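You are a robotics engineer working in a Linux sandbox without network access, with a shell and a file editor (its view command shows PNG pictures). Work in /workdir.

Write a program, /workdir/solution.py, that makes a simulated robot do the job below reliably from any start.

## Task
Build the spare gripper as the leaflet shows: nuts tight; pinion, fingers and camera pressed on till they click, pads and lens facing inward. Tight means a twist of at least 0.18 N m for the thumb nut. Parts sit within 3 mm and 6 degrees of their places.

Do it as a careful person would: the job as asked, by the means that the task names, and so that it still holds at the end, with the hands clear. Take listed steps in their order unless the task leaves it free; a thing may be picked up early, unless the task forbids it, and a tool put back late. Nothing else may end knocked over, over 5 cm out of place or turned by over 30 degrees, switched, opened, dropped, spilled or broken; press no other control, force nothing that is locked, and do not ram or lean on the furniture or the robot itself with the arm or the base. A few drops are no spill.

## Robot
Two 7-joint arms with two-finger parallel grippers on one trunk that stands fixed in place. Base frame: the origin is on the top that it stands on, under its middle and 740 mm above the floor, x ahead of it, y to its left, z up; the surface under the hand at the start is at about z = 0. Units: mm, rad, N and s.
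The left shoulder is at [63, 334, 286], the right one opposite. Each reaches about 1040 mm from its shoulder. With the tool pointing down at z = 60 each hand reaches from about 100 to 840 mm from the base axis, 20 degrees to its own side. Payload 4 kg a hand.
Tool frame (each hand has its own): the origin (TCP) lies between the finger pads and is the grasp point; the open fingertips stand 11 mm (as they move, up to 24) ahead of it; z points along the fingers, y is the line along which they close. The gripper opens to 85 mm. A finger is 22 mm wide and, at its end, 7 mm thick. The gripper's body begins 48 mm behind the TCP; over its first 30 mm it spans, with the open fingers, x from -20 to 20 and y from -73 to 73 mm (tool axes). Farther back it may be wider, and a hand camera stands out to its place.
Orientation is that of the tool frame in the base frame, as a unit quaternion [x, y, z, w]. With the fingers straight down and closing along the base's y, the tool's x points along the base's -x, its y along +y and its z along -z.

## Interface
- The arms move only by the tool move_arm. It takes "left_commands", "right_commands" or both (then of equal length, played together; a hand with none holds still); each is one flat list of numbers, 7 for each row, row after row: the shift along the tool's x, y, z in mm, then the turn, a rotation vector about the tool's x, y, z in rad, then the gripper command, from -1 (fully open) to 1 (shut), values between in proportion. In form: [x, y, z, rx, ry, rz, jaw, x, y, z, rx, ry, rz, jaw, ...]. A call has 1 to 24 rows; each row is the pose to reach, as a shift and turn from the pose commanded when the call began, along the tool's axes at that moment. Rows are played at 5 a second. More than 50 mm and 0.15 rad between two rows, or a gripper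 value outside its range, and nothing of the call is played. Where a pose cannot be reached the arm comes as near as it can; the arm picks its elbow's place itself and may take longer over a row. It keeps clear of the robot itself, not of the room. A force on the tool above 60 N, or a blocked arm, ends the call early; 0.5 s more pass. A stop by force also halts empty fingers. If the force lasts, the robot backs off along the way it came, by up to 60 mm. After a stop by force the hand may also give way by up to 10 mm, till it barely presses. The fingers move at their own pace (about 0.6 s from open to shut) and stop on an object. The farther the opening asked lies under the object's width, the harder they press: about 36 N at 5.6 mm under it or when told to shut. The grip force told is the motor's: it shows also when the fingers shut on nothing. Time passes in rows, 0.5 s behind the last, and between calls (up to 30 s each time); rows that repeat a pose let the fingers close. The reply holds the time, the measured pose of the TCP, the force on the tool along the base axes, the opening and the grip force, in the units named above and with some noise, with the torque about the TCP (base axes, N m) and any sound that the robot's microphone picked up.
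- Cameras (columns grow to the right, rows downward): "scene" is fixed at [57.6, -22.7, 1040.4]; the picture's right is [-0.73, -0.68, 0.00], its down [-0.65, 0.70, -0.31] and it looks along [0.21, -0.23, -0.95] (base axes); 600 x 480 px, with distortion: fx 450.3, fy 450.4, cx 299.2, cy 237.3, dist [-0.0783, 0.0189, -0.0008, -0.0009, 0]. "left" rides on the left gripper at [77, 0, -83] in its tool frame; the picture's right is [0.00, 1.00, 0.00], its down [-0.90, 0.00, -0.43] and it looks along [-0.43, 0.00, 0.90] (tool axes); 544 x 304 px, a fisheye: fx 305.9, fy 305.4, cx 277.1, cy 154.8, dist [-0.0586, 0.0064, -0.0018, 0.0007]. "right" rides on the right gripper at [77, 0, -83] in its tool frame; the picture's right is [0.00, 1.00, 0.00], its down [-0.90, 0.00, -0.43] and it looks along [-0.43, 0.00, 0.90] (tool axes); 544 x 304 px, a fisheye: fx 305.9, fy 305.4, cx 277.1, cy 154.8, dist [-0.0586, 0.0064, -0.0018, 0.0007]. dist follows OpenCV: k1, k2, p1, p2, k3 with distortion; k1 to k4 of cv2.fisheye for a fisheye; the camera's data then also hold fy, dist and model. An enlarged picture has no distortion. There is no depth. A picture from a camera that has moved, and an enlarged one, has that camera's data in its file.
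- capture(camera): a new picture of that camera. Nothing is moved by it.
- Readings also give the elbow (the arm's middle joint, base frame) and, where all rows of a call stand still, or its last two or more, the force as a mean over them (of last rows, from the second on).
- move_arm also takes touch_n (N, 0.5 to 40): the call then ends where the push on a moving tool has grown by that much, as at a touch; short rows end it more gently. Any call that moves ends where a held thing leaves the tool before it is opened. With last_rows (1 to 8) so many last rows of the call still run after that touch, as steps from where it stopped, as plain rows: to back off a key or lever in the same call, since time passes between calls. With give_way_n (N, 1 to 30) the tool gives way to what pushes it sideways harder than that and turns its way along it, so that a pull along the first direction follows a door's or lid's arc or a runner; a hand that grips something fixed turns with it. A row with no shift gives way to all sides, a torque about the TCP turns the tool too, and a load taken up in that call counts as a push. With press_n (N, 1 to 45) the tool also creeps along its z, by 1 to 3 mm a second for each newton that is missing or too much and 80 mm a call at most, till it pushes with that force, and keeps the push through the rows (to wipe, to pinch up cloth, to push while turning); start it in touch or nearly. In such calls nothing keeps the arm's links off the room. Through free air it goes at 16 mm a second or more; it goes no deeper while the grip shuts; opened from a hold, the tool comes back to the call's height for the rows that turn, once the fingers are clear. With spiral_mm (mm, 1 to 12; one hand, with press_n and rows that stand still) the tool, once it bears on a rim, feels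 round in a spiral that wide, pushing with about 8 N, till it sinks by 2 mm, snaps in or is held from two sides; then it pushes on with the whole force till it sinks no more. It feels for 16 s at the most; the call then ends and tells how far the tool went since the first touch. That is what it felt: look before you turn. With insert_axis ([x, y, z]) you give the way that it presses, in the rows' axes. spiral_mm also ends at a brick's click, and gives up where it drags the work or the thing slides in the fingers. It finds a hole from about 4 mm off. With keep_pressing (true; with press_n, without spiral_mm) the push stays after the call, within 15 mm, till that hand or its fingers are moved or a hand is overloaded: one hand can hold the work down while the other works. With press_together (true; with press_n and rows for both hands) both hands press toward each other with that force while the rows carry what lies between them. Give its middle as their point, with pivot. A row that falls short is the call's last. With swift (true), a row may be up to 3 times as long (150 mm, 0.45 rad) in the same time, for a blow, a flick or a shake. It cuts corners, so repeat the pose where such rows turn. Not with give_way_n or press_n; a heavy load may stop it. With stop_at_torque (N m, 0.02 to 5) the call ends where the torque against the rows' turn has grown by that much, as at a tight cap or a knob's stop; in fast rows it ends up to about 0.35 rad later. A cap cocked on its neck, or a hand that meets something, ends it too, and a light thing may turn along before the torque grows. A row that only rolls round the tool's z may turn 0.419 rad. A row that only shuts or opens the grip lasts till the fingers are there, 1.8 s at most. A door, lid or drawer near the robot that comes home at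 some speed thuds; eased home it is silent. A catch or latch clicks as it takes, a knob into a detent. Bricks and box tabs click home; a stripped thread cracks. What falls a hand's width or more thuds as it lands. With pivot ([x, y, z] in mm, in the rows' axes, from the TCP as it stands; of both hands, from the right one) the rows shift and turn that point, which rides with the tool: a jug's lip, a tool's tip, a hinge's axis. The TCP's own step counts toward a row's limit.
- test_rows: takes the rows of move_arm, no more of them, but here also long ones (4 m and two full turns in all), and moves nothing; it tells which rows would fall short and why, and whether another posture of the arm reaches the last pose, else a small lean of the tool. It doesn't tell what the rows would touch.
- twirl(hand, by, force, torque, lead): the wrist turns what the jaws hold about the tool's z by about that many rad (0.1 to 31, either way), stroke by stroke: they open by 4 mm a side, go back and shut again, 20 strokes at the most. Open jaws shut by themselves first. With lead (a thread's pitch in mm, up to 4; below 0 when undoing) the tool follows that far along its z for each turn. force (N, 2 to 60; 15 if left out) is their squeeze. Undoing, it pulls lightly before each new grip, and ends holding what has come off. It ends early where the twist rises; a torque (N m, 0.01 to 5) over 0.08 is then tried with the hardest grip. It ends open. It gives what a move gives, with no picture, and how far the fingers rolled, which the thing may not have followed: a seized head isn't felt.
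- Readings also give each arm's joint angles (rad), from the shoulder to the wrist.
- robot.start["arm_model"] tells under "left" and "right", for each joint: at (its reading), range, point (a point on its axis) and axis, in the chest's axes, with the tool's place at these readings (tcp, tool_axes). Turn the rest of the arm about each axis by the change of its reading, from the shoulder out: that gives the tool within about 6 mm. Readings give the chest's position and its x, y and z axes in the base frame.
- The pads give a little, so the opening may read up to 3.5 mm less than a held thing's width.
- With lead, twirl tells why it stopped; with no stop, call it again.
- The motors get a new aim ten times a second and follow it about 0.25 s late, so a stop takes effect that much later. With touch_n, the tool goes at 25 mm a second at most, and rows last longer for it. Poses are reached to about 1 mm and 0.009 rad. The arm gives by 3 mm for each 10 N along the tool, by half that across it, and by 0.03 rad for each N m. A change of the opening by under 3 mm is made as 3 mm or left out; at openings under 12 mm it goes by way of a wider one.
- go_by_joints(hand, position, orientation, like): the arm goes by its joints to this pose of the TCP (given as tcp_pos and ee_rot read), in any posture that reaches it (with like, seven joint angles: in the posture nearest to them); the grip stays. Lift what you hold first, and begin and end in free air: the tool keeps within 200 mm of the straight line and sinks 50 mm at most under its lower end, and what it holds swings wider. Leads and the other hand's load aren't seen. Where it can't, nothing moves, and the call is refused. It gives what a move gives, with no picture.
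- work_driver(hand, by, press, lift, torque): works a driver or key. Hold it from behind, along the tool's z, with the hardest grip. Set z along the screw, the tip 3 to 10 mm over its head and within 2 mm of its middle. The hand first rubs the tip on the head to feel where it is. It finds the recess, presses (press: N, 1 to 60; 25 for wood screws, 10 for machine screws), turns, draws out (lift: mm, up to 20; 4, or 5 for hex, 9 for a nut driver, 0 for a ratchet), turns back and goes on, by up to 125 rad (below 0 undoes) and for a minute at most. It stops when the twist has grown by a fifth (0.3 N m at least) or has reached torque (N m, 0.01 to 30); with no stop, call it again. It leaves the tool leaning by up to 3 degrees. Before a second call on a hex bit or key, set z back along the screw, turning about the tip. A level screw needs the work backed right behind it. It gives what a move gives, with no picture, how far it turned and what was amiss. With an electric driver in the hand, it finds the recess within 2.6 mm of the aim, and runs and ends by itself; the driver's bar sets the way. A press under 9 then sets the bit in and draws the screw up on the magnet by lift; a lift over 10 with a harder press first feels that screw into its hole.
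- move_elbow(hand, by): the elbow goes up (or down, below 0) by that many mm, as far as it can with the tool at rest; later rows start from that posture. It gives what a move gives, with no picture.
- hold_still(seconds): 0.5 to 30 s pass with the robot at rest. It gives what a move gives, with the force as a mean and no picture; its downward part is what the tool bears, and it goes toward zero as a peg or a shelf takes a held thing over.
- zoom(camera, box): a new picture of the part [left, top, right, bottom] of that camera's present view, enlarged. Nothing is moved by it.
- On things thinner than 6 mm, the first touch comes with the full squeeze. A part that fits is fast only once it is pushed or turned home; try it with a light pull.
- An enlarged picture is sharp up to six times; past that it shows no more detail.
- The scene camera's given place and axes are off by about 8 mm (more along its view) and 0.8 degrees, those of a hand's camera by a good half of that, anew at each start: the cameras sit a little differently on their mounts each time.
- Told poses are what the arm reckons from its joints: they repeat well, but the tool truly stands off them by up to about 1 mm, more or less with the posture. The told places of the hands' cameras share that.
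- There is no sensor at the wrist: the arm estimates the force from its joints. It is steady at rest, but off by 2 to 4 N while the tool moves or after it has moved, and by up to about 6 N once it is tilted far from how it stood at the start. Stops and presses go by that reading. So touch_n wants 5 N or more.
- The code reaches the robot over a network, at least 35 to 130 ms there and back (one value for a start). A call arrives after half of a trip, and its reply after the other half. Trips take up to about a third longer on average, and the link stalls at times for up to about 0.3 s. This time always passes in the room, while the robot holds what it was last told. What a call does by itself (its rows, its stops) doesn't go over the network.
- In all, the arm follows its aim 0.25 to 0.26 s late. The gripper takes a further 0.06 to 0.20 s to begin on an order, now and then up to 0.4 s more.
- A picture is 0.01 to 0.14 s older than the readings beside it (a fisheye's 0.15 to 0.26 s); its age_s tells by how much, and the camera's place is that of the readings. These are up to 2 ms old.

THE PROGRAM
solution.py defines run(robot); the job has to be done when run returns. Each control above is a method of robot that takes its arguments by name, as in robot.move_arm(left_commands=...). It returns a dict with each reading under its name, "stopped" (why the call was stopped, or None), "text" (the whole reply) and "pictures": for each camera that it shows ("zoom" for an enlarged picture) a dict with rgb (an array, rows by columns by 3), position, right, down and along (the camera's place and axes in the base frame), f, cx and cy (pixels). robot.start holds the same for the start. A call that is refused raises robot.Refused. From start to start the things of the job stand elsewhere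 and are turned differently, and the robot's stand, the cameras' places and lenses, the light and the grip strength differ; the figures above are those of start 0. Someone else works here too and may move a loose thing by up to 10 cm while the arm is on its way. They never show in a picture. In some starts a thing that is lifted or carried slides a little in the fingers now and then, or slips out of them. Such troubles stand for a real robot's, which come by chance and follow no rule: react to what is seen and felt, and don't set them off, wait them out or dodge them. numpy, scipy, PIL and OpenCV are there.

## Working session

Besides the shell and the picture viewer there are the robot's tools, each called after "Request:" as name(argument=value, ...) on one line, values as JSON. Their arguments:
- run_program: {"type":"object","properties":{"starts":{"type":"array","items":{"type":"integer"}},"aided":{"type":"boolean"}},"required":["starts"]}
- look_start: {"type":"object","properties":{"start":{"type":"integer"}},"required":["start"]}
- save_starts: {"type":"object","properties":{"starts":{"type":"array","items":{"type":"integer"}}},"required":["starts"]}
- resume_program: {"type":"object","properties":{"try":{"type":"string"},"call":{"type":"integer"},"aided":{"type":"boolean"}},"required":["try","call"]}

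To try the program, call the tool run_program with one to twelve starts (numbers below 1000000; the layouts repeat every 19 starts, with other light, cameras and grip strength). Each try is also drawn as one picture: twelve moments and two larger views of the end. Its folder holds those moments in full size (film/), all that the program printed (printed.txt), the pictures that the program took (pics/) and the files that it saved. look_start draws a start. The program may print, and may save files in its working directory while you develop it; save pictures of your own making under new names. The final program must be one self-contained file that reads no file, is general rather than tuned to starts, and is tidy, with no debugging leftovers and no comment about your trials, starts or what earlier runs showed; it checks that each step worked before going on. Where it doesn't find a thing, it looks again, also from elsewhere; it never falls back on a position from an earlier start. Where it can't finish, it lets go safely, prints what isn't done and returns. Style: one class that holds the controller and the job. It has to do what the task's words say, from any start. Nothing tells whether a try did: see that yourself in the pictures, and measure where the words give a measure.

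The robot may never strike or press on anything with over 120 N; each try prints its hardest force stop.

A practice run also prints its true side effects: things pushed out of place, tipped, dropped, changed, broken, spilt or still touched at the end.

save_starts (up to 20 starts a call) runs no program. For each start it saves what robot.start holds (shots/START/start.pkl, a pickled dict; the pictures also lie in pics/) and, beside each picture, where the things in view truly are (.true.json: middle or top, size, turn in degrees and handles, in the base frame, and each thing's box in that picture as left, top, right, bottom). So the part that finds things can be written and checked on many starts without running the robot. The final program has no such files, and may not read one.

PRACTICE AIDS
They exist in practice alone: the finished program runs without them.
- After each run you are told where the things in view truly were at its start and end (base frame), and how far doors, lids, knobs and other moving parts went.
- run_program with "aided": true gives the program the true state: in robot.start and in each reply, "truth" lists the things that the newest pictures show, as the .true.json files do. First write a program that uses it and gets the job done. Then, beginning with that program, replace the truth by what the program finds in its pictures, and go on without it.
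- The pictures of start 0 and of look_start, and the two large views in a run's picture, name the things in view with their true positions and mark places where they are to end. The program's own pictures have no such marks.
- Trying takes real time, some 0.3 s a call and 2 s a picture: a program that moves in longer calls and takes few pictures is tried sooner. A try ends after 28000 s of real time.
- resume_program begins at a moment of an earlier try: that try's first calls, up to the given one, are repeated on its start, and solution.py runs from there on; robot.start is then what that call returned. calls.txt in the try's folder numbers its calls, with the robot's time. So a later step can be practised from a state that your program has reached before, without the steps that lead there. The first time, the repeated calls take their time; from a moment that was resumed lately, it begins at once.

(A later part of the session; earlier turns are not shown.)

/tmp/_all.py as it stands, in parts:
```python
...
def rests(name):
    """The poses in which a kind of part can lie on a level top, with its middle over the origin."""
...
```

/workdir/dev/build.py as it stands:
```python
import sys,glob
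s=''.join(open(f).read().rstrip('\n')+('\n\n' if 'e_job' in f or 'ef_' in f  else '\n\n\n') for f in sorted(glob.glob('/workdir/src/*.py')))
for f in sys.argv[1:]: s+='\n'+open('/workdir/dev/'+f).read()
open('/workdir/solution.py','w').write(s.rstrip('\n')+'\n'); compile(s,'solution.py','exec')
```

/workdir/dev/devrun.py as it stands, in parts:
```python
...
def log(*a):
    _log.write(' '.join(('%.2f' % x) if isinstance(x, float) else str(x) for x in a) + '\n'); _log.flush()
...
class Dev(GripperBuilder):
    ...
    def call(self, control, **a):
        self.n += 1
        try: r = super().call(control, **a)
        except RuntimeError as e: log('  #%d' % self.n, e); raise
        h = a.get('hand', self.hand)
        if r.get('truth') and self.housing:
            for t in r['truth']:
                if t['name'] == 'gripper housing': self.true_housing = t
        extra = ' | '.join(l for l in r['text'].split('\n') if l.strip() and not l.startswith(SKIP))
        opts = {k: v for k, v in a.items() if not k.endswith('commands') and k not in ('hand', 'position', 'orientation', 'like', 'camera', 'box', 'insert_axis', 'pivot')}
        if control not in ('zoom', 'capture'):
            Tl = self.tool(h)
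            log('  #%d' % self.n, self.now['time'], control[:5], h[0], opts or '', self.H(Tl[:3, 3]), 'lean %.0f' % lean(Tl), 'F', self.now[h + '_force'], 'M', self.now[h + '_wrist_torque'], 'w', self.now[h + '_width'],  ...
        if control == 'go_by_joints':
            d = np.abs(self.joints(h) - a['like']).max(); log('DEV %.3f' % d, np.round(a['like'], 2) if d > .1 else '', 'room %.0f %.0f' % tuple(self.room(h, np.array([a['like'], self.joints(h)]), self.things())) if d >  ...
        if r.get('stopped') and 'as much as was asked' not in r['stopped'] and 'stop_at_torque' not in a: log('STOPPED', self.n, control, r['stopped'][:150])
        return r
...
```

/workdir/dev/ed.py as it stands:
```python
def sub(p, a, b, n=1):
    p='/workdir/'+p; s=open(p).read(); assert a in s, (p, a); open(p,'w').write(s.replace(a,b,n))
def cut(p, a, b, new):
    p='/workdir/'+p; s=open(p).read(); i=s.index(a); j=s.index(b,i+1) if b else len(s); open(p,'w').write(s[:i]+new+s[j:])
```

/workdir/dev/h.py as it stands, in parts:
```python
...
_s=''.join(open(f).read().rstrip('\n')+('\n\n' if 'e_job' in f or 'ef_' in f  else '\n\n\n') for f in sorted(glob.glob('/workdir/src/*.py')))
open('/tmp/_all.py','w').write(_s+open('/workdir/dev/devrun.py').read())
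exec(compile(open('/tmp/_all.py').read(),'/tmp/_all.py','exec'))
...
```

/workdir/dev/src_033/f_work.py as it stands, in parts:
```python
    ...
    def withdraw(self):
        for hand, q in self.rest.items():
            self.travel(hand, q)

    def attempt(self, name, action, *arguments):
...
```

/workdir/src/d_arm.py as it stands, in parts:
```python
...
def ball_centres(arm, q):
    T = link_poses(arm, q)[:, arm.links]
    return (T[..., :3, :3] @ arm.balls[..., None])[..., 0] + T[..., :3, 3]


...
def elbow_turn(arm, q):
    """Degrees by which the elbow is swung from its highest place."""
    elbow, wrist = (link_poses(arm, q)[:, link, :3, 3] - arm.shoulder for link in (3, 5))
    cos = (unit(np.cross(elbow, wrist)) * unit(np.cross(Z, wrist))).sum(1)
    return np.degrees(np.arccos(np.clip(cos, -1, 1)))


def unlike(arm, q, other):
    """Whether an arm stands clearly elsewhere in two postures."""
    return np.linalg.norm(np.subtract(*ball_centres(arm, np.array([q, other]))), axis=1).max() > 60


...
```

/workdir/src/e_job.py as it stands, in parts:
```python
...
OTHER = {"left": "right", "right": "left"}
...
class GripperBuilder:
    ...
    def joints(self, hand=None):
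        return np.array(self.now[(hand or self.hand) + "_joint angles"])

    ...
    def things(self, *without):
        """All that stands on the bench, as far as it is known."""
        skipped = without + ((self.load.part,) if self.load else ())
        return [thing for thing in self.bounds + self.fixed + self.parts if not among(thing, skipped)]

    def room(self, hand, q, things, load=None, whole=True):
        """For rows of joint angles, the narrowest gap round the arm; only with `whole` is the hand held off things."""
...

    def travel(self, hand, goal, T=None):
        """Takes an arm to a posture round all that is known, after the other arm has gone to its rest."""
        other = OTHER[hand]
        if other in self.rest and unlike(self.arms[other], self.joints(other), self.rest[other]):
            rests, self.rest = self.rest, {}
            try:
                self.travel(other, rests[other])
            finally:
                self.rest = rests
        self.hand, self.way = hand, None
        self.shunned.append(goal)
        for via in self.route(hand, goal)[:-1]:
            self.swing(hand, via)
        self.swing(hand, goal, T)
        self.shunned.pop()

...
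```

```bash
cd /workdir; python - <<'E'
exec(open('/workdir/dev/ed.py').read())
cut('src/e_job.py','''    def travel(self''','''        self.hand, self.way = hand, None''','''    def park(self, hand):
        """Takes an arm to its rest, round the other arm as that stands now."""
        rests, self.rest = self.rest, {}
        try:
            self.travel(hand, rests[hand])
        finally:
            self.rest = rests

    def travel(self, hand, goal, T=None):
        """Takes an arm to a posture round all that is known, after the other arm has gone to its rest."""
        other = OTHER[hand]
        for idle in (self.hand, OTHER[self.hand]):
            if self.rest and unlike(self.arms[other], self.joints(other), self.rest[other]):
                self.park(idle)
''')
sub('src/f_work.py','''        for hand, q in self.rest.items():
            self.travel(hand, q)
''','''        for hand in (self.hand, OTHER[self.hand]) if self.rest else ():
            self.park(hand)
''')
E
sed -n 1,300p src/f_work.py; dev/ctx.sh 031_start113 "not free" 10 1 | cut -c1-200;  dev/ctx.sh 031_start113 "not free" 10 2 | cut -c1-200
```

```text
    # ------------------------------------------------------------ measuring

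    def sight_housing(self, views):
        """Takes the housing, with all that is fitted to it, to be where these pictures show it."""
        fit = self.refine(self.housing, self.site, views, [1, 1, 0.7, 0.1, 0.1, 0.3], (3, 2, 1, 0.7, 0.5))
        change = (fit.T if fit.share > 0.5 and gap(fit.T, self.site)[0] < 4 else self.site) @ inverse(self.housing.T)
        for thing in [self.housing, *self.placed.values()]:
            thing.T = change @ thing.T

    def measure_load(self):
        """Measures how the part lies between the jaws; tells whether it was made out there."""
        kind, grip = self.load.part.kind, self.load.grip
        points = np.r_[apply(inverse(grip), kind.form.corners), box(-15, 15, 0, 0, 10, 40)]
        view = self.shoot(apply(self.tool(), points), 20)
        fit = fit_grip(kind, view, grip, 0.3)
        if fit.share < 0.8:
            slid = find_grip(kind, view, grip)
            fit = slid if slid.share > fit.share + 0.12 and merit(slid) > merit(fit) + 5 else fit
        if fit.share > 0.5:
            self.load.grip = fit.grip
        return fit.share > 0.5

    def seat_of(self, step):
        return (self.placed[step.on] if step.on else self.housing).T @ step.seat

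    def sight_base(self, step):
        """Measures the fitted part that a step builds on, if the camera sees enough of it."""
        base = self.placed[step.on]
        view = self.shoot(apply(base.T, crown(base.form, 12)), 25)
        tilt = 1.5 if base.kind is BRACKET else 0.02
        fit = self.refine(base, base.T, [view], [1, 1, 0.02, tilt, tilt, 0.5], (2, 1, 0.5, 0.3))
        if fit.share > 0.55:
            base.T = fit.T

    # ------------------------------------------------------------ taking and putting

    def grasp(self, part, plan):
        """Closes the jaws on a part, after a last look at it; gives the pose over it."""
        way, name = plan.take, part.kind.name
        self.hover(way, plan.grip.width + TAKE_SPREAD)
        self.glide([way.near] * 2)
        view = self.shoot(apply(part.T, part.form.corners), 20)
        fit = self.refine(part, part.T, [view], [1, 1, 0.15, 0.3, 0.3, 1], (3, 1.5, 0.8, 0.5, 0.3))
        in_view = fit.length > 30
        if in_view and fit.share < 0.5:
            self.failed.pop()
            self.forget(part)
            raise RuntimeError(f"the {name} is not where it was")
        part.T = (fit.T if in_view else part.T) @ way.same
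        goal = part.T @ plan.grip.T
        near, over = goal @ inverse(way.T) @ np.array([way.near, way.over])
        if not (self.glide(near) and self.glide([over, goal], 5, touch_n=10)):
            raise RuntimeError(f"the hand met something on its way down to the {name}")
        off = twist_of(inverse(goal) @ self.tool())[:3]
        self.set_jaws(0)
        if not -4 < self.width() - plan.grip.width < 2:
            raise RuntimeError(f"the jaws did not close on the {name} as planned")
        self.load = Record(part=part, grip=plan.grip.T @ shift(off[0], 0, off[2]), width=self.width())
        return over

    def take(self, part, plan):
        """Grips a part and lifts it."""
        over = self.grasp(part, plan)
        if not (self.glide(over, 5, touch_n=18) and self.glide(plan.take.hover, 12) and self.holding()):
            raise RuntimeError(f"the {part.kind.name} did not come up with the hand")
        if not self.measure_load():
            raise RuntimeError(f"the {part.kind.name} lies askew in the jaws")
        self.failed.pop()

    def slide(self, part, distance):
        """Moves a fitted part along the racks' guides."""
        plan = self.transfer(part, part.T, part.T, TAKE_WEIGHT, {})
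        if not plan:
            raise RuntimeError(f"no way to move the {part.kind.name}")
        self.grasp(part, plan)
        self.glide(shift(*distance * part.T[:3, 0]) @ self.aim[self.hand], 0.5, touch_n=15)
        self.let_go()

    def holding(self):
        return self.load is not None and abs(self.width() - self.load.width) < 2.5

    def let_go(self):
        """Opens the jaws and goes back up the way that the hand came down."""
        self.load.part.T = self.tool() @ inverse(self.load.grip)
        width, self.load = self.width(), None
        self.set_jaws(width + 1 + SPREAD)
        self.glide([shift(*LIFT * upward(self.tool())) @ self.aim[self.hand], self.way.hover])
        self.failed.pop()

    def line_up(self, target):
        """The tool's pose that sets the part in the jaws on a target; None if it has slid too far for that."""
        if not self.measure_load():
            return None
        part = self.load.part
        held = self.tool() @ inverse(self.load.grip)
        target = nearest_alike(part.kind, target, held)
        if len(part.kind.alike) > 4:
            target = target @ turn(Z, heading(inverse(target) @ held))
        goal = target @ self.load.grip
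        things = self.things() + self.floors
        room = min(self.hand_room(goal, self.load.width + spread, things) for spread in (0, SPREAD))
        return goal if room > -1 and gap(goal, self.tool())[1] < 30 and self.reachable(self.line(goal, 25)) else None

    def height_over(self, goal):
        return self.tool()[2, 3] - goal[2, 3]

    def press(self, force, seconds, **options):
        """Pushes straight down."""
        self.play([self.aim[self.hand]] * round(5 * seconds), press_n=force,
                  insert_axis=(-self.aim[self.hand][2, :3]).tolist(), **options)

    def lower(self, goal, entry):
        """Lowers the tool with care to a little under a pose, or till it touches."""
        if not self.glide(shift(z=entry + 4) @ goal, 15):
            raise RuntimeError("the hand met something on its way down")
        self.glide(shift(z=-2.5) @ goal, 4, touch_n=6)

    def set_down(self, way, target):
        """Lowers the part in the jaws till it touches the bench, and leaves it there."""
        self.hover(way)
        self.settle()
        goal = self.line_up(target)
        goal, entry = (way.T, 25) if goal is None else (goal, 4)
        self.lower(goal, entry)
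        if self.height_over(goal) > entry or not self.holding():
            raise RuntimeError("the spot for setting down is not free")
        self.let_go()

    def insert(self, step, way):
        """Guides the part in the jaws into its seat, feeling for the opening if need be, and lets go."""
        self.hover(way)
        for _ in range(3):
            self.settle()
            self.sight_housing([self.shoot()])
            if step.on:
                self.sight_base(step)
            goal = self.line_up(shift(z=step.thread) @ self.seat_of(step))
            if goal is None:
                raise RuntimeError(f"the {step.kind.name} has slid too far in the jaws")
            self.lower(goal, step.entry)
            for height, options in ((2.5, {}), (step.caught, {"spiral_mm": 2.5})):
                if self.height_over(goal) > height and self.holding():
                    self.press(8, 1.6, **options)
            if not self.holding():
                raise RuntimeError(f"the {step.kind.name} slipped out of the jaws")
            if self.height_over(goal) <= step.caught:
                return self.let_go()
            self.glide([shift(z=step.entry + 4) @ goal, way.hover], 10)
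            self.swing(self.hand, self.joints(), way.hover)
        raise RuntimeError(f"the {step.kind.name} does not go in")

    def push(self, part, step):
        """Presses on a part with the shut fingertips, harder each time, till it clicks."""
        part.T = nearest_alike(part.kind, part.T, self.seat_of(step))
        top, things, found = apply(part.T, step.button or part.kind.top), self.things(), []
        top[2] += max(self.seat_of(step)[2, 3] - part.T[2, 3], 0)
        for pitch in (0, 10, 20, 30, 40):
            for hand, yaw, side in itertools.product(HANDS, range(0, 360, 30), (1, -1) if pitch else (0,)):
                T = shift(*top + 3 * Z) @ turn(Z, yaw) @ OVER @ turn(Y, side * pitch) @ shift(8 * side, 0, -tip(0))
                way = self.access(hand, T, 0, 0, things)
                if way:
                    found.append((pitch / 10 + (way.costs + self.effort(hand, way.q)).min(), way))
            if found and min(cost for cost, _ in found) < pitch / 10 + 2.5:
                break
        if not found:
            raise RuntimeError(f"no way to press on the {part.kind.name}")
        way = min(found, key=lambda pair: pair[0])[1]
        self.hover(way, 0)
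        self.lower(shift(z=-5) @ way.T, 5)
        for force in (14, 22, 32, 44) if step.button else (12,):
            self.press(force, 1.2)
            if self.clicked:
                break
        self.glide(way.hover)
        self.set_jaws(OPEN)
        self.failed.pop()

    # ------------------------------------------------------------ nuts

    def plan_strokes(self, nut, seat):
        """The way down to a nut from which the hand can turn it farthest, and that turn to either side."""
        things, best = self.things(nut), Record(cost=np.inf)
        for pitch, side, hand in itertools.product((0, 12, 18, 24, 30, 36), (1, -1), HANDS):
            if pitch / 12 > best.cost or side < 0 == pitch:
                continue
            depth = 6.5 - 7 * np.sin(np.radians(pitch))
            grip = shift(z=9) @ OVER @ turn(Y, side * pitch) @ shift(z=depth - tip(25))
            poses = [seat @ turn(Z, yaw) @ grip for yaw in range(0, 360, 15)]
            rings = []
            for T in poses:
                q = postures(self.arms[hand], T)
                free = len(q) and self.hand_room(T, 25 + SPREAD, things) > 0.5
                rings.append(q[self.room(hand, q, things, whole=False) > 15] if free else q[:0])
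            for k, T in enumerate(poses):
                way = len(rings[k]) and self.access(hand, T, 25, SPREAD, things)
                if way:
                    start = way.q[way.costs.argmin()]
                    way.q, way.costs = way.q[[way.costs.argmin()]], np.array([way.cost])
                    sweep = 15 * min(chain(start, [rings[(k + s * n) % 24] for n in range(7)]) - 1 for s in (1, -1))
                    cost = pitch / 12 + 150 / max(sweep, 1e-3) + way.cost / 2 + 0.7 * (hand != self.hand)
                    if sweep >= 15 and cost < best.cost:
                        best = Record(cost=cost, way=way, sweep=min(sweep, 85))
        if best.cost == np.inf:
            raise RuntimeError("no room to turn the nut")
        return best.way, best.sweep

    def tighten(self, nut, step):
        """Runs a nut down its stud stroke by stroke, till it keeps standing against the hardest grip."""
        way, sweep = self.plan_strokes(nut, self.seat_of(step))
        before = self.housing.T
        self.hover(way, 25 + SPREAD)
        self.sight_housing([self.shoot()])
        middle = shift(z=0.8) @ self.housing.T @ inverse(before) @ way.T
        axis = shift(*self.seat_of(step)[:3, 3])

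        def arc(first, last):
            angles = np.linspace(first, last, 2 + int(abs(last - first) / 8))[1:]
            return [axis @ shift(z=a / 200) @ turn(Z, a) @ inverse(axis) @ middle for a in angles]

        if not (self.glide(shift(z=24) @ middle) and self.glide(middle, 5, touch_n=10)):
            raise RuntimeError("the hand met something on its way down to the nut")
        while not (self.reachable(arc(0, sweep)) and self.reachable(arc(0, -sweep))):
            sweep -= 15
            if sweep < 15:
                raise RuntimeError("the arm cannot turn the nut")
        at, turned, stood = 0.0, 0.0, 0
        while stood < 3:
            if turned > 360 * (step.thread + 6):
                raise RuntimeError("the nut turns without getting tight")
            self.play(arc(at, sweep))
            self.set_jaws(0)
            if abs(self.width() - 25.5) > 2.5:
                raise RuntimeError("the nut is not between the jaws")
            at, widths = sweep, []
            for end in (20 - sweep, 10 - sweep, -sweep):
                stopped = not self.play(arc(at, end), stop_at_torque=TIGHT_TORQUE) and self.now["stopped"]
                at = heading(self.aim[self.hand] @ inverse(middle))
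                widths.append(self.width())
                if stopped:
                    break
            stood = stood + 1 if stopped or np.ptp(widths) > 0.55 else max(stood - 1, 0)
            turned += sweep - at
            self.set_jaws(25 + SPREAD)
        self.play(arc(at, 0))
        self.glide(way.hover)
        self.failed.pop()

    # ------------------------------------------------------------ the job

    def place_of(self, step):
        """Where the leaflet wants a step's part to end."""
        return next((self.place_of(base) for base in STEPS if base.name == step.on), self.housing.T) @ step.seat

    def check(self, part, step):
        """Measures a part from two sides: how far its middle is off its place; None if neither seen nor heard there."""
        self.set_jaws(OPEN)
        views, points = [], apply(self.seat_of(step), crown(part.form, 20))
        for _ in range(2):
            self.go_look(points, 250, views, (part,))
            self.settle()
            views.append(self.shoot(np.r_[points, apply(self.housing.T, HOUSING.corners)]))
        self.sight_housing(views)
        place = self.place_of(step)
        seat = nearest_alike(part.kind, self.seat_of(step), part.T)
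        starts = [seat @ spin for spin in spins(part.kind)]
        starts += [seat @ shift(x) for x in (-4, 4) if part.kind.slides]
        fit = max((self.refine(part, shift(z=height) @ start, views, [2, 2, 3, 2, 2, 4], (3, 2, 1, 0.7, 0.5))
                   for height, start in itertools.product((0, 3, 6), starts)), key=merit)
        if any(merit(other) > 1.1 * max(merit(fit), 0) + 10 for other in self.flipped(part, fit.T, views)):
            return None
        T = nearest_alike(part.kind, fit.T, place)
        off = apply(inverse(place) @ T, part.form.middle) - part.form.middle
        if fit.share < 0.5 or np.hypot(off[0] * (not part.kind.slides), off[1]) > 3:
            return np.zeros(3) if self.clicked else None
        part.T = T
        return off * [1, 1, not self.clicked]

    def fit_part(self, step):
        """Takes a part of the step's kind to its seat."""
        for _ in range(5):
            part = self.locate(step.kind)
            part.tries += 1
            plan = self.plan(part, shift(z=step.thread) @ self.seat_of(step))
            if not plan:
                for other in [*self.parts, part]:
                    if gap(other.T, part.T)[0] < 150 and not among(other, self.placed.values()):
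                        self.forget(other)
                raise RuntimeError(f"no way to grip the {step.kind.name}")
            self.take(part, plan)
            if gap(plan.target, self.seat_of(step))[0] < 15:
                self.clicked = False
                self.insert(step, plan.put)
                return part
            part.regrips += 1
            self.set_down(plan.put, plan.target)
            part.tries -= 1.01
        raise RuntimeError(f"the {step.kind.name} cannot be gripped the right way")

    def do(self, step):
        """Carries out a step of the leaflet, or goes on with it if its part already stands on its seat."""
load 96 True share 0.77 [-0.04 -0.12 -0.05 -0.83  0.24 -0.09] TRUE [ 0.4  0.4 -1. ] tilt 92
  #536 956.70 go_by l  [-133.02  145.89  154.92] lean 40 F [-1.9, 0.9, 0.8] w 22.10 [1.42 0.55 0.07 1.94 0.39 1.24 0.27] 
  #537 959.20 go_by l  [123.56 224.81 144.2 ] lean 26 F [-0.1, 1.4, -0.7] w 22.10 [ 1.06  0.57  0.2   1.77  0.48  0.62 -0.02] 
  #538 go_by_joints was refused: it found no way there; nothing moved
  #539 961.90 go_by l  [343.3  141.68 130.64] lean 46 F [-0.5, 1.0, -2.5] w 22.10 [ 0.9   0.83  0.08  1.52  0.82 -0.02 -0.31] 
  #540 965.50 go_by l  [369.48  11.61  96.32] lean 60 F [1.1, -0.5, -0.4] w 22.10 [ 0.75  1.1  -0.03  1.28  1.44 -0.67 -0.9 ] 
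load 97 True share 0.76 [0.   0.01 0.02 0.03 0.11 0.09] TRUE [ 0.6 -0.1 -1.8] tilt 0
  #545 968.40 move_ l  [368.87   9.95  29.52] lean 60 F [1.5, -0.4, -1.2] w 22.10  
  #546 969.60 move_ l {'touch_n': 6} [369.86   9.52  29.32] lean 60 F [1.7, 0.2, 0.1] w 22.10  stopped in row 3 (left hand): TOUCH
left [ 0.85 -0.44  7.65]
TROUBLE first finger: the spot for setting down is not free
  #545 968.40 move_ l  [368.87   9.95  29.52] lean 60 F [1.5, -0.4, -1.2] w 22.10  
  #546 969.60 move_ l {'touch_n': 6} [369.86   9.52  29.32] lean 60 F [1.7, 0.2, 0.1] w 22.10  stopped in row 3 (left hand): TOUCH
left [ 0.85 -0.44  7.65]
TROUBLE first finger: the spot for setting down is not free
  #548 972.60 move_ l  [368.42   9.84  96.22] lean 60 F [-1.5, 0.4, -2.4] w 22.10  
  #549 973.90 go_by l  [348.73  89.97  95.57] lean 60 F [1.0, 0.6, -3.3] w 22.10 [ 0.63  1.07  0.    1.36  1.49 -0.77 -0.86] 
load 98 True share 0.74 [ 5.12  0.03 14.91  0.45  0.6   0.21] TRUE [ 0.8 -1.2 -4.1] tilt 0
  #554 977.50 move_ l  [338.51 100.9   33.36] lean 59 F [1.1, -0.5, -0.4] w 22.10  
  #555 978.90 move_ l {'touch_n': 6} [338.94 100.76  29.66] lean 60 F [0.4, -0.9, 0.8] w 22.10  stopped in row 3 (left hand): TOUCH
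left [ 0.73 -0.08  4.58]
TROUBLE first finger: the spot for setting down is not free
```

```bash
cd /workdir; python - <<'E'
exec(open('/workdir/dev/ed.py').read())
sub('src/f_work.py','(way.T, 25) if goal is None else (goal, 4)','(way.T, 25) if goal is None else (goal, 8)')
sub('dev/devrun.py',"""d = np.abs(self.joints(h) - a['like']).max(); log('DEV %.3f' % d, np.round(a['like'], 2) if d > .1 else '', 'room %.0f %.0f' % tuple(self.room(h, np.array([a['like'], self.joints(h)]), self.things())) if d > .1 else '')""",
"""Q = np.array([a['like'], self.joints(h)]); d = np.linalg.norm(np.subtract(*ball_centres(self.arms[h], Q)), axis=1).max()
            if d > 20: log('DEV %.0f' % d, np.round(a['like'], 2), elbow_turn(self.arms[h], Q), 'room %.0f %.0f' % tuple(self.room(h, Q, self.things())))""")
E
python dev/build.py devrun.py x1.py; cp -r src dev/src_034
```

```text
(no output)
```

Request:
run_program(starts=[107,119,120,121,122,123,124,125,126,127,128,129], aided=true)

```text
start 107: the program ran to its end; ended at 1285 s after 734 calls; force stops 0; side effects: none; picture: runs/034_start107/film.png
truly, at the start (base frame, mm): servo motor middle [399.0, 107.0, 23.0], turned -62.0 degrees; toothed rack middle [124.0, -3.0, 22.0], turned 73.0 degrees; toothed rack middle [223.0, -283.0, 16.0], turned 30.0 degrees; slotted cover middle [460.0, 37.0, 21.0], turned 0.0 degrees; camera bracket middle [510.0, -43.0, 47.0], turned 0.0 degrees; thumb nut middle [23.0, 186.0, 8.0], turned 140.0 degrees; gripper finger middle [601.0, -103.0, 10.0], turned 4.0 degrees; thumb nut middle [20.0, -125.0, 14.0], turned 27.0 degrees; gripper finger middle [325.0, -257.0, 10.0], turned -3.0 degrees; brass pinion middle [-51.0, -106.0, 8.0], turned 35.0 degrees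; wrist camera middle [408.0, -249.0, 15.0], turned -168.0 degrees; gripper leaflet middle [406.0, 262.0, 133.0], turned -4.0 degrees; gripper housing middle [270.0, -50.0, 47.0], turned 0.0 degrees
truly, at the end (base frame, mm): servo motor middle [270.0, -63.0, 47.0], turned 0.0 degrees; toothed rack middle [268.0, -54.0, 78.0], turned 180.0 degrees; toothed rack middle [270.0, -71.0, 78.0], turned 0.0 degrees; slotted cover middle [271.0, -63.0, 75.0], turned 0.0 degrees; camera bracket middle [270.0, -3.0, 59.0], turned 0.0 degrees; thumb nut middle [344.0, -63.0, 85.0], turned 58.0 degrees; gripper finger middle [302.0, -63.0, 112.0], turned 179.0 degrees; thumb nut middle [196.0, -63.0, 85.0], turned 1.0 degrees; gripper finger middle [237.0, -63.0, 112.0], turned 0.0 degrees; wrist camera middle [270.0, -5.0, 101.0], turned 0.0 degrees; gripper leaflet middle [406.0, 262.0, 133.0], turned -4.0 degrees
#734 The gripper is built.

start 119: the program ran to its end; ended at 602 s after 295 calls; force stops 0; side effects: none; picture: runs/034_start119/film.png
truly, at the start (base frame, mm): servo motor middle [225.0, -158.0, 29.0], turned -106.0 degrees; toothed rack middle [381.0, -181.0, 16.0], turned -80.0 degrees; toothed rack middle [359.0, -470.0, 17.0], turned -45.0 degrees; slotted cover middle [267.0, -669.0, 21.0], turned -98.0 degrees; camera bracket middle [207.0, -710.0, 47.0], turned -90.0 degrees; thumb nut middle [378.0, -322.0, 8.0], turned -86.0 degrees; gripper finger middle [-4.0, -667.0, 10.0], turned -7.0 degrees; thumb nut middle [22.0, -503.0, 8.0], turned -150.0 degrees; gripper finger middle [172.0, -303.0, 16.0], turned 154.0 degrees; brass pinion middle [59.0, -413.0, 5.0], turned -27.0 degrees; wrist camera middle [376.0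, -590.0, 15.0], turned -91.0 degrees; stand leaflet middle [641.0, 150.0, 133.0], turned -90.0 degrees; small peg board middle [212.0, -109.0, 79.0], turned 180.0 degrees; hexagon plug middle [251.0, -62.0, 18.0], turned -90.0 degrees; hexagon plug middle [251.0, -2.0, 18.0], turned -90.0 degrees; gripper leaflet middle [590.0, -429.0, 133.0], turned -106.0 degrees
truly, at the end (base frame, mm): servo motor middle [182.0, -151.0, 19.0], turned -92.0 degrees; toothed rack middle [381.0, -181.0, 16.0], turned -80.0 degrees; toothed rack middle [359.0, -470.0, 17.0], turned -45.0 degrees; slotted cover middle [267.0, -669.0, 21.0], turned -98.0 degrees; camera bracket middle [207.0, -710.0, 47.0], turned -90.0 degrees; thumb nut middle [378.0, -322.0, 8.0], turned -86.0 degrees; gripper finger middle [-4.0, -667.0, 10.0], turned -7.0 degrees; thumb nut middle [22.0, -503.0, 8.0], turned -150.0 degrees; gripper finger middle [172.0, -303.0, 16.0], turned 154.0 degrees; brass pinion middle [59.0, -413.0, 5.0], turned -27.0 degrees; wrist camera middle [376.0, -590.0, 15.0], turned -91.0 degrees; stand gusset middle [262.0, 415.0, 59.0], turned -90.0 degrees; stand upright middle [215.0, 363.0, 13.0], turned -90.0 degrees; stand upright middle [210.0, 304.0, 13.0], turned -90.0 degrees; stand gusset middle [152.0, 415.0, 59.0], turned -90.0 degrees
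#143 motor: the motor did not come up with the hand
#196 motor: the motor did not come up with the hand
#211 motor: no way to grip the motor
#226 motor: no way to grip the motor
#242 motor: no way to grip the motor
#256 motor: no way to grip the motor
#272 motor: no way to grip the motor
#290 motor: no way to grip the motor
#295 Not done: motor, pinion, first rack, second rack, cover, first nut, second nut, first finger, second finger, bracket, camera

start 120: the program ran to its end; ended at 2658 s after 1425 calls; force stops 0; side effects: none; picture: runs/034_start120/film.png
truly, at the start (base frame, mm): servo motor middle [98.0, -124.0, 27.0], turned -4.0 degrees; toothed rack middle [404.0, 22.0, 16.0], turned -5.0 degrees; toothed rack middle [25.0, -214.0, 16.0], turned 98.0 degrees; slotted cover middle [423.0, -176.0, 21.0], turned -45.0 degrees; camera bracket middle [401.0, -250.0, 47.0], turned -45.0 degrees; thumb nut middle [252.0, 126.0, 8.0], turned 52.0 degrees; gripper finger middle [379.0, -372.0, 14.0], turned 6.0 degrees; thumb nut middle [113.0, -3.0, 14.0], turned -54.0 degrees; gripper finger middle [304.0, 0.0, 16.0], turned 68.0 degrees; brass pinion middle [102.0, 136.0, 11.0], turned -158.0 degrees; wrist camera middle [256.0, -294.0, 15.0], turned -159.0 degrees; gripper leaflet middle [599.0, 92.0, 133.0], turned -34.0 degrees; gripper housing middle [226.0, -85.0, 47.0], turned -45.0 degrees
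truly, at the end (base frame, mm): servo motor middle [218.0, -94.0, 47.0], turned -45.0 degrees; toothed rack middle [211.0, -99.0, 78.0], turned -45.0 degrees; slotted cover middle [218.0, -94.0, 75.0], turned -45.0 degrees; camera bracket middle [260.0, -52.0, 59.0], turned -45.0 degrees; thumb nut middle [269.0, -147.0, 85.0], turned 14.0 degrees; gripper finger middle [193.0, -69.0, 112.0], turned -45.0 degrees; thumb nut middle [165.0, -42.0, 85.0], turned -78.0 degrees; gripper finger middle [242.0, -118.0, 112.0], turned 135.0 degrees; wrist camera middle [258.0, -54.0, 101.0], turned -45.0 degrees; stand leaflet middle [100.0, 665.0, 133.0], turned -45.0 degrees
#120 pinion: the pinion did not come up with the hand
#137 pinion: the pinion is not where it was
#283 cover: the left arm did not come to its posture (stopped: stopped (left hand): the held thing left the tool; the commanded pose is now the measured one)
#396 cover: no cover was found
#505 cover: no cover was found
#617 cover: no cover was found
#731 cover: no cover was found
#849 cover: no cover was found
#1425 The gripper is built.

start 121: the program ran to its end; ended at 1430 s after 782 calls; force stops 0; side effects: none; picture: runs/034_start121/film.png
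truly, at the start (base frame, mm): servo motor middle [317.0, -442.0, 29.0], turned 40.0 degrees; toothed rack middle [364.0, -247.0, 16.0], turned 148.0 degrees; toothed rack middle [225.0, -258.0, 22.0], turned -118.0 degrees; slotted cover middle [284.0, -625.0, 21.0], turned -89.0 degrees; camera bracket middle [207.0, -660.0, 47.0], turned -90.0 degrees; thumb nut middle [107.0, -229.0, 14.0], turned 151.0 degrees; gripper finger middle [3.0, -472.0, 10.0], turned 2.0 degrees; thumb nut middle [429.0, -118.0, 8.0], turned 94.0 degrees; gripper finger middle [370.0, -585.0, 10.0], turned 126.0 degrees; brass pinion middle [378.0, -450.0, 5.0], turned -160.0 degrees; wrist camera middle [195.0, -776.0, 15.0], turned -124.0 degrees; small peg board middle [212.0, -59.0, 79.0], turned 180.0 degrees; stand leaflet middle [641.0, 200.0, 133.0], turned -90.0 degrees; hexagon plug middle [251.0, -12.0, 18.0], turned -90.0 degrees; hexagon plug middle [251.0, 48.0, 18.0], turned -90.0 degrees; gripper housing middle [199.0, -420.0, 47.0], turned -90.0 degrees
truly, at the end (base frame, mm): servo motor middle [188.0, -420.0, 47.0], turned -90.0 degrees; toothed rack middle [179.0, -419.0, 78.0], turned -90.0 degrees; toothed rack middle [196.0, -419.0, 78.0], turned 90.0 degrees; slotted cover middle [188.0, -420.0, 75.0], turned -90.0 degrees; camera bracket middle [247.0, -420.0, 59.0], turned -90.0 degrees; thumb nut middle [187.0, -346.0, 85.0], turned 122.0 degrees; gripper finger middle [187.0, -385.0, 112.0], turned -90.0 degrees; thumb nut middle [187.0, -494.0, 85.0], turned 63.0 degrees; gripper finger middle [188.0, -453.0, 112.0], turned 91.0 degrees; wrist camera middle [245.0, -420.0, 101.0], turned -89.0 degrees; stand gusset middle [262.0, 465.0, 59.0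], turned -90.0 degrees; stand upright middle [210.0, 354.0, 13.0], turned -90.0 degrees; stand gusset middle [152.0, 465.0, 59.0], turned -90.0 degrees; stand upright middle [215.0, 413.0, 13.0], turned -90.0 degrees; stand foot middle [196.0, 200.0, 21.0], turned -90.0 degrees
#782 The gripper is built.

start 122: the program ran to its end; ended at 1338 s after 746 calls; force stops 0; side effects: none; picture: runs/034_start122/film.png
truly, at the start (base frame, mm): servo motor middle [436.0, 28.0, 23.0], turned 92.0 degrees; toothed rack middle [411.0, -234.0, 16.0], turned -66.0 degrees; toothed rack middle [350.0, -46.0, 22.0], turned 88.0 degrees; slotted cover middle [324.0, -274.0, 21.0], turned -91.0 degrees; camera bracket middle [257.0, -310.0, 47.0], turned -90.0 degrees; thumb nut middle [412.0, -47.0, 8.0], turned -117.0 degrees; gripper finger middle [67.0, -213.0, 10.0], turned 167.0 degrees; thumb nut middle [143.0, 57.0, 11.0], turned 125.0 degrees; gripper finger middle [41.0, -109.0, 10.0], turned -24.0 degrees; brass pinion middle [175.0, 223.0, 10.0], turned -5.0 degrees; wrist camera middle [121.0, -162.0, 15.0], turned -64.0 degrees; gripper leaflet middle [594.0, 23.0, 133.0], turned -98.0 degrees; gripper housing middle [249.0, -70.0, 47.0], turned -90.0 degrees
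truly, at the end (base frame, mm): servo motor middle [237.0, -69.0, 47.0], turned 90.0 degrees; toothed rack middle [229.0, -69.0, 78.0], turned -90.0 degrees; toothed rack middle [245.0, -70.0, 78.0], turned 90.0 degrees; slotted cover middle [237.0, -71.0, 75.0], turned -90.0 degrees; camera bracket middle [297.0, -70.0, 59.0], turned -90.0 degrees; thumb nut middle [237.0, 4.0, 85.0], turned -151.0 degrees; gripper finger middle [237.0, -36.0, 112.0], turned -90.0 degrees; thumb nut middle [237.0, -144.0, 85.0], turned 116.0 degrees; gripper finger middle [237.0, -103.0, 112.0], turned 90.0 degrees; wrist camera middle [295.0, -70.0, 101.0], turned -90.0 degrees; small peg board middle [262.0, 291.0, 79.0], turned 180.0 degrees; stand foot middle [246.0, 550.0, 21.0], turned -90.0 degrees; hexagon plug middle [211.0, 398.0, 18.0], turned -90.0 degrees; hexagon plug middle [301.0, 398.0, 18.0], turned -90.0 degrees; hexagon plug middle [211.0, 338.0, 18.0], turned -90.0 degrees; hexagon plug middle [301.0, 338.0, 18.0], turned -90.0 degrees
#746 The gripper is built.

start 123: the program ran to its end; ended at 891 s after 325 calls; force stops 0; side effects: none; picture: runs/034_start123/film.png
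truly, at the start (base frame, mm): servo motor middle [256.0, 198.0, 23.0], turned -152.0 degrees; toothed rack middle [457.0, 13.0, 16.0], turned -40.0 degrees; toothed rack middle [155.0, 206.0, 19.0], turned 106.0 degrees; slotted cover middle [422.0, -158.0, 21.0], turned -45.0 degrees; camera bracket middle [401.0, -250.0, 47.0], turned -45.0 degrees; thumb nut middle [91.0, -161.0, 8.0], turned -52.0 degrees; gripper finger middle [339.0, 47.0, 10.0], turned -113.0 degrees; thumb nut middle [98.0, 38.0, 14.0], turned 46.0 degrees; gripper finger middle [545.0, -97.0, 10.0], turned 50.0 degrees; brass pinion middle [-28.0, 87.0, 8.0], turned -69.0 degrees; wrist camera middle [527.0, -279.0, 15.0], turned -48.0 degrees; gripper leaflet middle [476.0, 211.0, 133.0], turned -41.0 degrees; gripper housing middle [226.0, -85.0, 47.0], turned -45.0 degrees
truly, at the end (base frame, mm): servo motor middle [218.0, -94.0, 47.0], turned 135.0 degrees; toothed rack middle [457.0, 13.0, 16.0], turned -40.0 degrees; toothed rack middle [155.0, 206.0, 19.0], turned 106.0 degrees; slotted cover middle [422.0, -158.0, 21.0], turned -45.0 degrees; camera bracket middle [401.0, -250.0, 47.0], turned -45.0 degrees; thumb nut middle [91.0, -161.0, 8.0], turned -52.0 degrees; gripper finger middle [339.0, 47.0, 10.0], turned -113.0 degrees; thumb nut middle [98.0, 38.0, 14.0], turned 46.0 degrees; gripper finger middle [545.0, -97.0, 10.0], turned 50.0 degrees; brass pinion middle [-31.0, 92.0, 5.0], turned -71.0 degrees; wrist camera middle [527.0, -279.0, 15.0], turned -48.0 degrees; stand leaflet middle [100.0, 665.0, 133.0], turned -45.0 degrees
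#80 motor: the motor did not come up with the hand
#170 pinion: the pinion did not come up with the hand
#194 pinion: no way to grip the pinion
#209 pinion: no way to grip the pinion
#228 pinion: no way to grip the pinion
#253 pinion: no way to grip the pinion
#271 pinion: no way to grip the pinion
#294 pinion: no way to grip the pinion
#318 pinion: no way to grip the pinion
#325 Not done: pinion, first rack, second rack, cover, first nut, second nut, first finger, second finger, bracket, camera

start 124: the program ran to its end; ended at 1516 s after 815 calls; force stops 0; side effects: none; picture: runs/034_start124/film.png
truly, at the start (base frame, mm): servo motor middle [256.0, 54.0, 23.0], turned -147.0 degrees; toothed rack middle [24.0, -101.0, 21.0], turned 37.0 degrees; toothed rack middle [133.0, 122.0, 22.0], turned 51.0 degrees; slotted cover middle [434.0, -236.0, 21.0], turned -45.0 degrees; camera bracket middle [401.0, -320.0, 47.0], turned -45.0 degrees; thumb nut middle [-32.0, -197.0, 8.0], turned -104.0 degrees; gripper finger middle [200.0, -263.0, 16.0], turned 4.0 degrees; thumb nut middle [62.0, -242.0, 8.0], turned -139.0 degrees; gripper finger middle [361.0, -367.0, 16.0], turned 89.0 degrees; brass pinion middle [-66.0, -58.0, 5.0], turned 69.0 degrees; wrist camera middle [309.0, -98.0, 21.0], turned -84.0 degrees; gripper leaflet middle [445.0, 88.0, 133.0], turned -42.0 degrees; gripper housing middle [226.0, -156.0, 47.0], turned -45.0 degrees
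truly, at the end (base frame, mm): servo motor middle [217.0, -165.0, 47.0], turned 135.0 degrees; toothed rack middle [211.0, -171.0, 78.0], turned -45.0 degrees; toothed rack middle [223.0, -159.0, 78.0], turned 135.0 degrees; slotted cover middle [218.0, -164.0, 75.0], turned -45.0 degrees; camera bracket middle [259.0, -122.0, 59.0], turned -45.0 degrees; thumb nut middle [165.0, -112.0, 85.0], turned -131.0 degrees; gripper finger middle [241.0, -188.0, 112.0], turned 135.0 degrees; thumb nut middle [269.0, -217.0, 85.0], turned 169.0 degrees; gripper finger middle [193.0, -141.0, 112.0], turned -45.0 degrees; wrist camera middle [258.0, -124.0, 101.0], turned -45.0 degrees; stand leaflet middle [100.0, 594.0, 133.0], turned -45.0 degrees
#624 second finger: no way to grip the finger
#636 second finger: no way to grip the finger
#648 second finger: no way to grip the finger
#815 The gripper is built.

start 125: the program ran to its end; ended at 1377 s after 778 calls; force stops 0; side effects: none; picture: runs/034_start125/film.png
truly, at the start (base frame, mm): servo motor middle [172.0, -207.0, 27.0], turned -147.0 degrees; toothed rack middle [10.0, -216.0, 16.0], turned 132.0 degrees; toothed rack middle [271.0, -222.0, 20.0], turned -173.0 degrees; slotted cover middle [287.0, -710.0, 21.0], turned -90.0 degrees; camera bracket middle [207.0, -760.0, 47.0], turned -90.0 degrees; thumb nut middle [43.0, -435.0, 8.0], turned 123.0 degrees; gripper finger middle [31.0, -557.0, 10.0], turned -90.0 degrees; thumb nut middle [-32.0, -459.0, 8.0], turned 100.0 degrees; gripper finger middle [321.0, -551.0, 15.0], turned 95.0 degrees; brass pinion middle [387.0, -425.0, 5.0], turned 113.0 degrees; wrist camera middle [334.0, -480.0, 19.0], turned 130.0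 degrees; gripper housing middle [199.0, -520.0, 47.0], turned -90.0 degrees; stand leaflet middle [641.0, 100.0, 133.0], turned -90.0 degrees; small peg board middle [212.0, -159.0, 79.0], turned 180.0 degrees; hexagon plug middle [251.0, -52.0, 18.0], turned -90.0 degrees; hexagon plug middle [251.0, -112.0, 18.0], turned -90.0 degrees
truly, at the end (base frame, mm): servo motor middle [187.0, -520.0, 47.0], turned -90.0 degrees; toothed rack middle [179.0, -519.0, 78.0], turned -90.0 degrees; toothed rack middle [195.0, -520.0, 78.0], turned 90.0 degrees; slotted cover middle [188.0, -521.0, 75.0], turned -90.0 degrees; camera bracket middle [247.0, -520.0, 59.0], turned -90.0 degrees; thumb nut middle [187.0, -594.0, 85.0], turned 89.0 degrees; gripper finger middle [187.0, -486.0, 112.0], turned -90.0 degrees; thumb nut middle [187.0, -446.0, 85.0], turned 115.0 degrees; gripper finger middle [187.0, -553.0, 112.0], turned 90.0 degrees; brass pinion middle [187.0, -520.0, 67.0], turned 101.0 degrees; wrist camera middle [244.0, -520.0, 101.0], turned -90.0 degrees; stand gusset middle [262.0, 365.0, 59.0], turned -90.0 degrees; stand gusset middle [152.0, 365.0, 59.0], turned -90.0 degrees; stand upright middle [215.0, 313.0, 13.0], turned -90.0 degrees; stand upright middle [210.0, 254.0, 13.0], turned -90.0 degrees
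#778 The gripper is built.

start 126: the program ran to its end; ended at 1303 s after 753 calls; force stops 0; side effects: none; picture: runs/034_start126/film.png
truly, at the start (base frame, mm): servo motor middle [399.0, 107.0, 23.0], turned -62.0 degrees; toothed rack middle [124.0, -3.0, 22.0], turned 73.0 degrees; toothed rack middle [223.0, -283.0, 16.0], turned 30.0 degrees; slotted cover middle [460.0, 37.0, 21.0], turned 0.0 degrees; camera bracket middle [510.0, -43.0, 47.0], turned 0.0 degrees; thumb nut middle [23.0, 186.0, 8.0], turned 140.0 degrees; gripper finger middle [601.0, -103.0, 10.0], turned 4.0 degrees; thumb nut middle [20.0, -125.0, 14.0], turned 27.0 degrees; gripper finger middle [325.0, -257.0, 10.0], turned -3.0 degrees; brass pinion middle [-51.0, -106.0, 8.0], turned 35.0 degrees; wrist camera middle [408.0, -249.0, 15.0], turned -168.0 degrees; gripper leaflet middle [406.0, 262.0, 133.0], turned -4.0 degrees; gripper housing middle [270.0, -50.0, 47.0], turned 0.0 degrees
truly, at the end (base frame, mm): toothed rack middle [269.0, -54.0, 78.0], turned -180.0 degrees; toothed rack middle [270.0, -71.0, 78.0], turned 0.0 degrees; slotted cover middle [270.0, -63.0, 75.0], turned 0.0 degrees; camera bracket middle [270.0, -3.0, 59.0], turned 0.0 degrees; thumb nut middle [344.0, -63.0, 85.0], turned 64.0 degrees; gripper finger middle [303.0, -62.0, 112.0], turned -180.0 degrees; thumb nut middle [196.0, -63.0, 85.0], turned 0.0 degrees; gripper finger middle [237.0, -63.0, 112.0], turned 0.0 degrees; wrist camera middle [270.0, -5.0, 101.0], turned 0.0 degrees; gripper leaflet middle [406.0, 262.0, 133.0], turned -4.0 degrees
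#753 The gripper is built.

start 127: the program ran to its end; ended at 1271 s after 725 calls; force stops 0; side effects: none; picture: runs/034_start127/film.png
truly, at the start (base frame, mm): servo motor middle [145.0, 149.0, 29.0], turned -123.0 degrees; toothed rack middle [305.0, 50.0, 16.0], turned -61.0 degrees; toothed rack middle [53.0, -136.0, 16.0], turned -76.0 degrees; slotted cover middle [422.0, -158.0, 21.0], turned -45.0 degrees; camera bracket middle [401.0, -250.0, 47.0], turned -45.0 degrees; thumb nut middle [-7.0, -178.0, 8.0], turned -104.0 degrees; gripper finger middle [338.0, -197.0, 16.0], turned 82.0 degrees; thumb nut middle [67.0, 47.0, 14.0], turned -15.0 degrees; gripper finger middle [190.0, -281.0, 10.0], turned 42.0 degrees; brass pinion middle [104.0, 8.0, 11.0], turned 81.0 degrees; wrist camera middle [266.0, -339.0, 15.0], turned 134.0 degrees; gripper leaflet middle [527.0, 116.0, 133.0], turned -52.0 degrees; gripper housing middle [226.0, -85.0, 47.0], turned -45.0 degrees
truly, at the end (base frame, mm): servo motor middle [217.0, -94.0, 47.0], turned -45.0 degrees; toothed rack middle [211.0, -100.0, 78.0], turned -45.0 degrees; slotted cover middle [217.0, -94.0, 75.0], turned -45.0 degrees; camera bracket middle [260.0, -51.0, 59.0], turned -45.0 degrees; thumb nut middle [269.0, -146.0, 85.0], turned -130.0 degrees; gripper finger middle [242.0, -119.0, 112.0], turned 135.0 degrees; thumb nut middle [165.0, -42.0, 85.0], turned -41.0 degrees; gripper finger middle [193.0, -71.0, 112.0], turned -45.0 degrees; wrist camera middle [258.0, -53.0, 101.0], turned -45.0 degrees; stand leaflet middle [99.0, 665.0, 133.0], turned -45.0 degrees
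#725 The gripper is built.

start 128: the program ran to its end; ended at 708 s after 404 calls; force stops 0; side effects: none; picture: runs/034_start128/film.png
truly, at the start (base frame, mm): servo motor middle [466.0, -159.0, 23.0], turned -30.0 degrees; toothed rack middle [452.0, 55.0, 16.0], turned -4.0 degrees; toothed rack middle [443.0, 207.0, 16.0], turned -65.0 degrees; slotted cover middle [313.0, -260.0, 21.0], turned -90.0 degrees; camera bracket middle [257.0, -310.0, 47.0], turned -90.0 degrees; thumb nut middle [401.0, -43.0, 8.0], turned 89.0 degrees; gripper finger middle [200.0, -392.0, 10.0], turned -164.0 degrees; thumb nut middle [57.0, 123.0, 8.0], turned 83.0 degrees; gripper finger middle [147.0, -149.0, 15.0], turned 14.0 degrees; brass pinion middle [77.0, -70.0, 5.0], turned -143.0 degrees; wrist camera middle [226.0, -250.0, 21.0], turned 56.0 degrees; gripper leaflet middle [617.0, -129.0, 133.0], turned -90.0 degrees; gripper housing middle [249.0, -70.0, 47.0], turned -90.0 degrees
truly, at the end (base frame, mm): servo motor middle [237.0, -70.0, 47.0], turned -90.0 degrees; toothed rack middle [349.0, -31.0, 13.0], turned -93.0 degrees; toothed rack middle [229.0, -70.0, 78.0], turned -90.0 degrees; slotted cover middle [313.0, -260.0, 21.0], turned -90.0 degrees; camera bracket middle [257.0, -310.0, 47.0], turned -90.0 degrees; thumb nut middle [401.0, -43.0, 8.0], turned 89.0 degrees; gripper finger middle [200.0, -392.0, 10.0], turned -164.0 degrees; thumb nut middle [57.0, 123.0, 8.0], turned 83.0 degrees; gripper finger middle [147.0, -149.0, 15.0], turned 14.0 degrees; brass pinion middle [237.0, -70.0, 67.0], turned 173.0 degrees; wrist camera middle [226.0, -250.0, 21.0], turned 56.0 degrees; small peg board middle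 [262.0, 291.0, 79.0], turned 180.0 degrees; stand foot middle [246.0, 550.0, 21.0], turned -90.0 degrees; hexagon plug middle [211.0, 398.0, 18.0], turned -90.0 degrees; hexagon plug middle [301.0, 398.0, 18.0], turned -90.0 degrees; hexagon plug middle [211.0, 338.0, 18.0], turned -90.0 degrees
#162 first rack: the left arm did not come to its posture (stopped: stopped (left hand): the held thing left the tool; the commanded pose is now the measured one)
#227 first rack: the right arm did not come to its posture (stopped: stopped (right hand): the held thing left the tool; the commanded pose is now the measured one)
#239 first rack: no way to grip the rack
#286 second rack: no way to grip the rack
#298 second rack: no way to grip the rack
#319 second rack: no way to grip the rack
#331 second rack: no way to grip the rack
#353 second rack: no way to grip the rack
#365 second rack: no way to grip the rack
#386 second rack: no way to grip the rack
#398 second rack: no way to grip the rack
#404 Not done: second rack, cover, first nut, second nut, first finger, second finger, bracket, camera

start 129: the program ran to its end; ended at 1449 s after 785 calls; force stops 0; side effects: none; picture: runs/034_start129/film.png
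truly, at the start (base frame, mm): servo motor middle [70.0, 196.0, 29.0], turned -50.0 degrees; toothed rack middle [168.0, 185.0, 20.0], turned -128.0 degrees; toothed rack middle [160.0, -202.0, 20.0], turned 74.0 degrees; slotted cover middle [417.0, -178.0, 21.0], turned -46.0 degrees; camera bracket middle [401.0, -250.0, 47.0], turned -45.0 degrees; thumb nut middle [120.0, 56.0, 14.0], turned -141.0 degrees; gripper finger middle [272.0, 81.0, 13.0], turned 166.0 degrees; thumb nut middle [56.0, 93.0, 14.0], turned 142.0 degrees; gripper finger middle [196.0, 71.0, 16.0], turned -168.0 degrees; brass pinion middle [12.0, 125.0, 8.0], turned -118.0 degrees; wrist camera middle [494.0, -304.0, 15.0], turned -36.0 degrees; gripper leaflet middle [544.0, 127.0, 133.0], turned -37.0 degrees; gripper housing middle [226.0, -85.0, 47.0], turned -45.0 degrees
truly, at the end (base frame, mm): servo motor middle [217.0, -94.0, 47.0], turned -45.0 degrees; toothed rack middle [223.0, -88.0, 78.0], turned 135.0 degrees; toothed rack middle [212.0, -100.0, 78.0], turned -45.0 degrees; slotted cover middle [217.0, -94.0, 75.0], turned -45.0 degrees; camera bracket middle [259.0, -51.0, 59.0], turned -45.0 degrees; thumb nut middle [164.0, -42.0, 85.0], turned -165.0 degrees; gripper finger middle [241.0, -117.0, 112.0], turned 135.0 degrees; thumb nut middle [269.0, -146.0, 85.0], turned 106.0 degrees; gripper finger middle [194.0, -71.0, 112.0], turned -45.0 degrees; brass pinion middle [217.0, -94.0, 67.0], turned -105.0 degrees; wrist camera middle [257.0, -53.0, 101.0], turned -45.0 degrees; stand leaflet middle [100.0, 665.0, 133.0], turned -45.0 degrees
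#785 The gripper is built.
```

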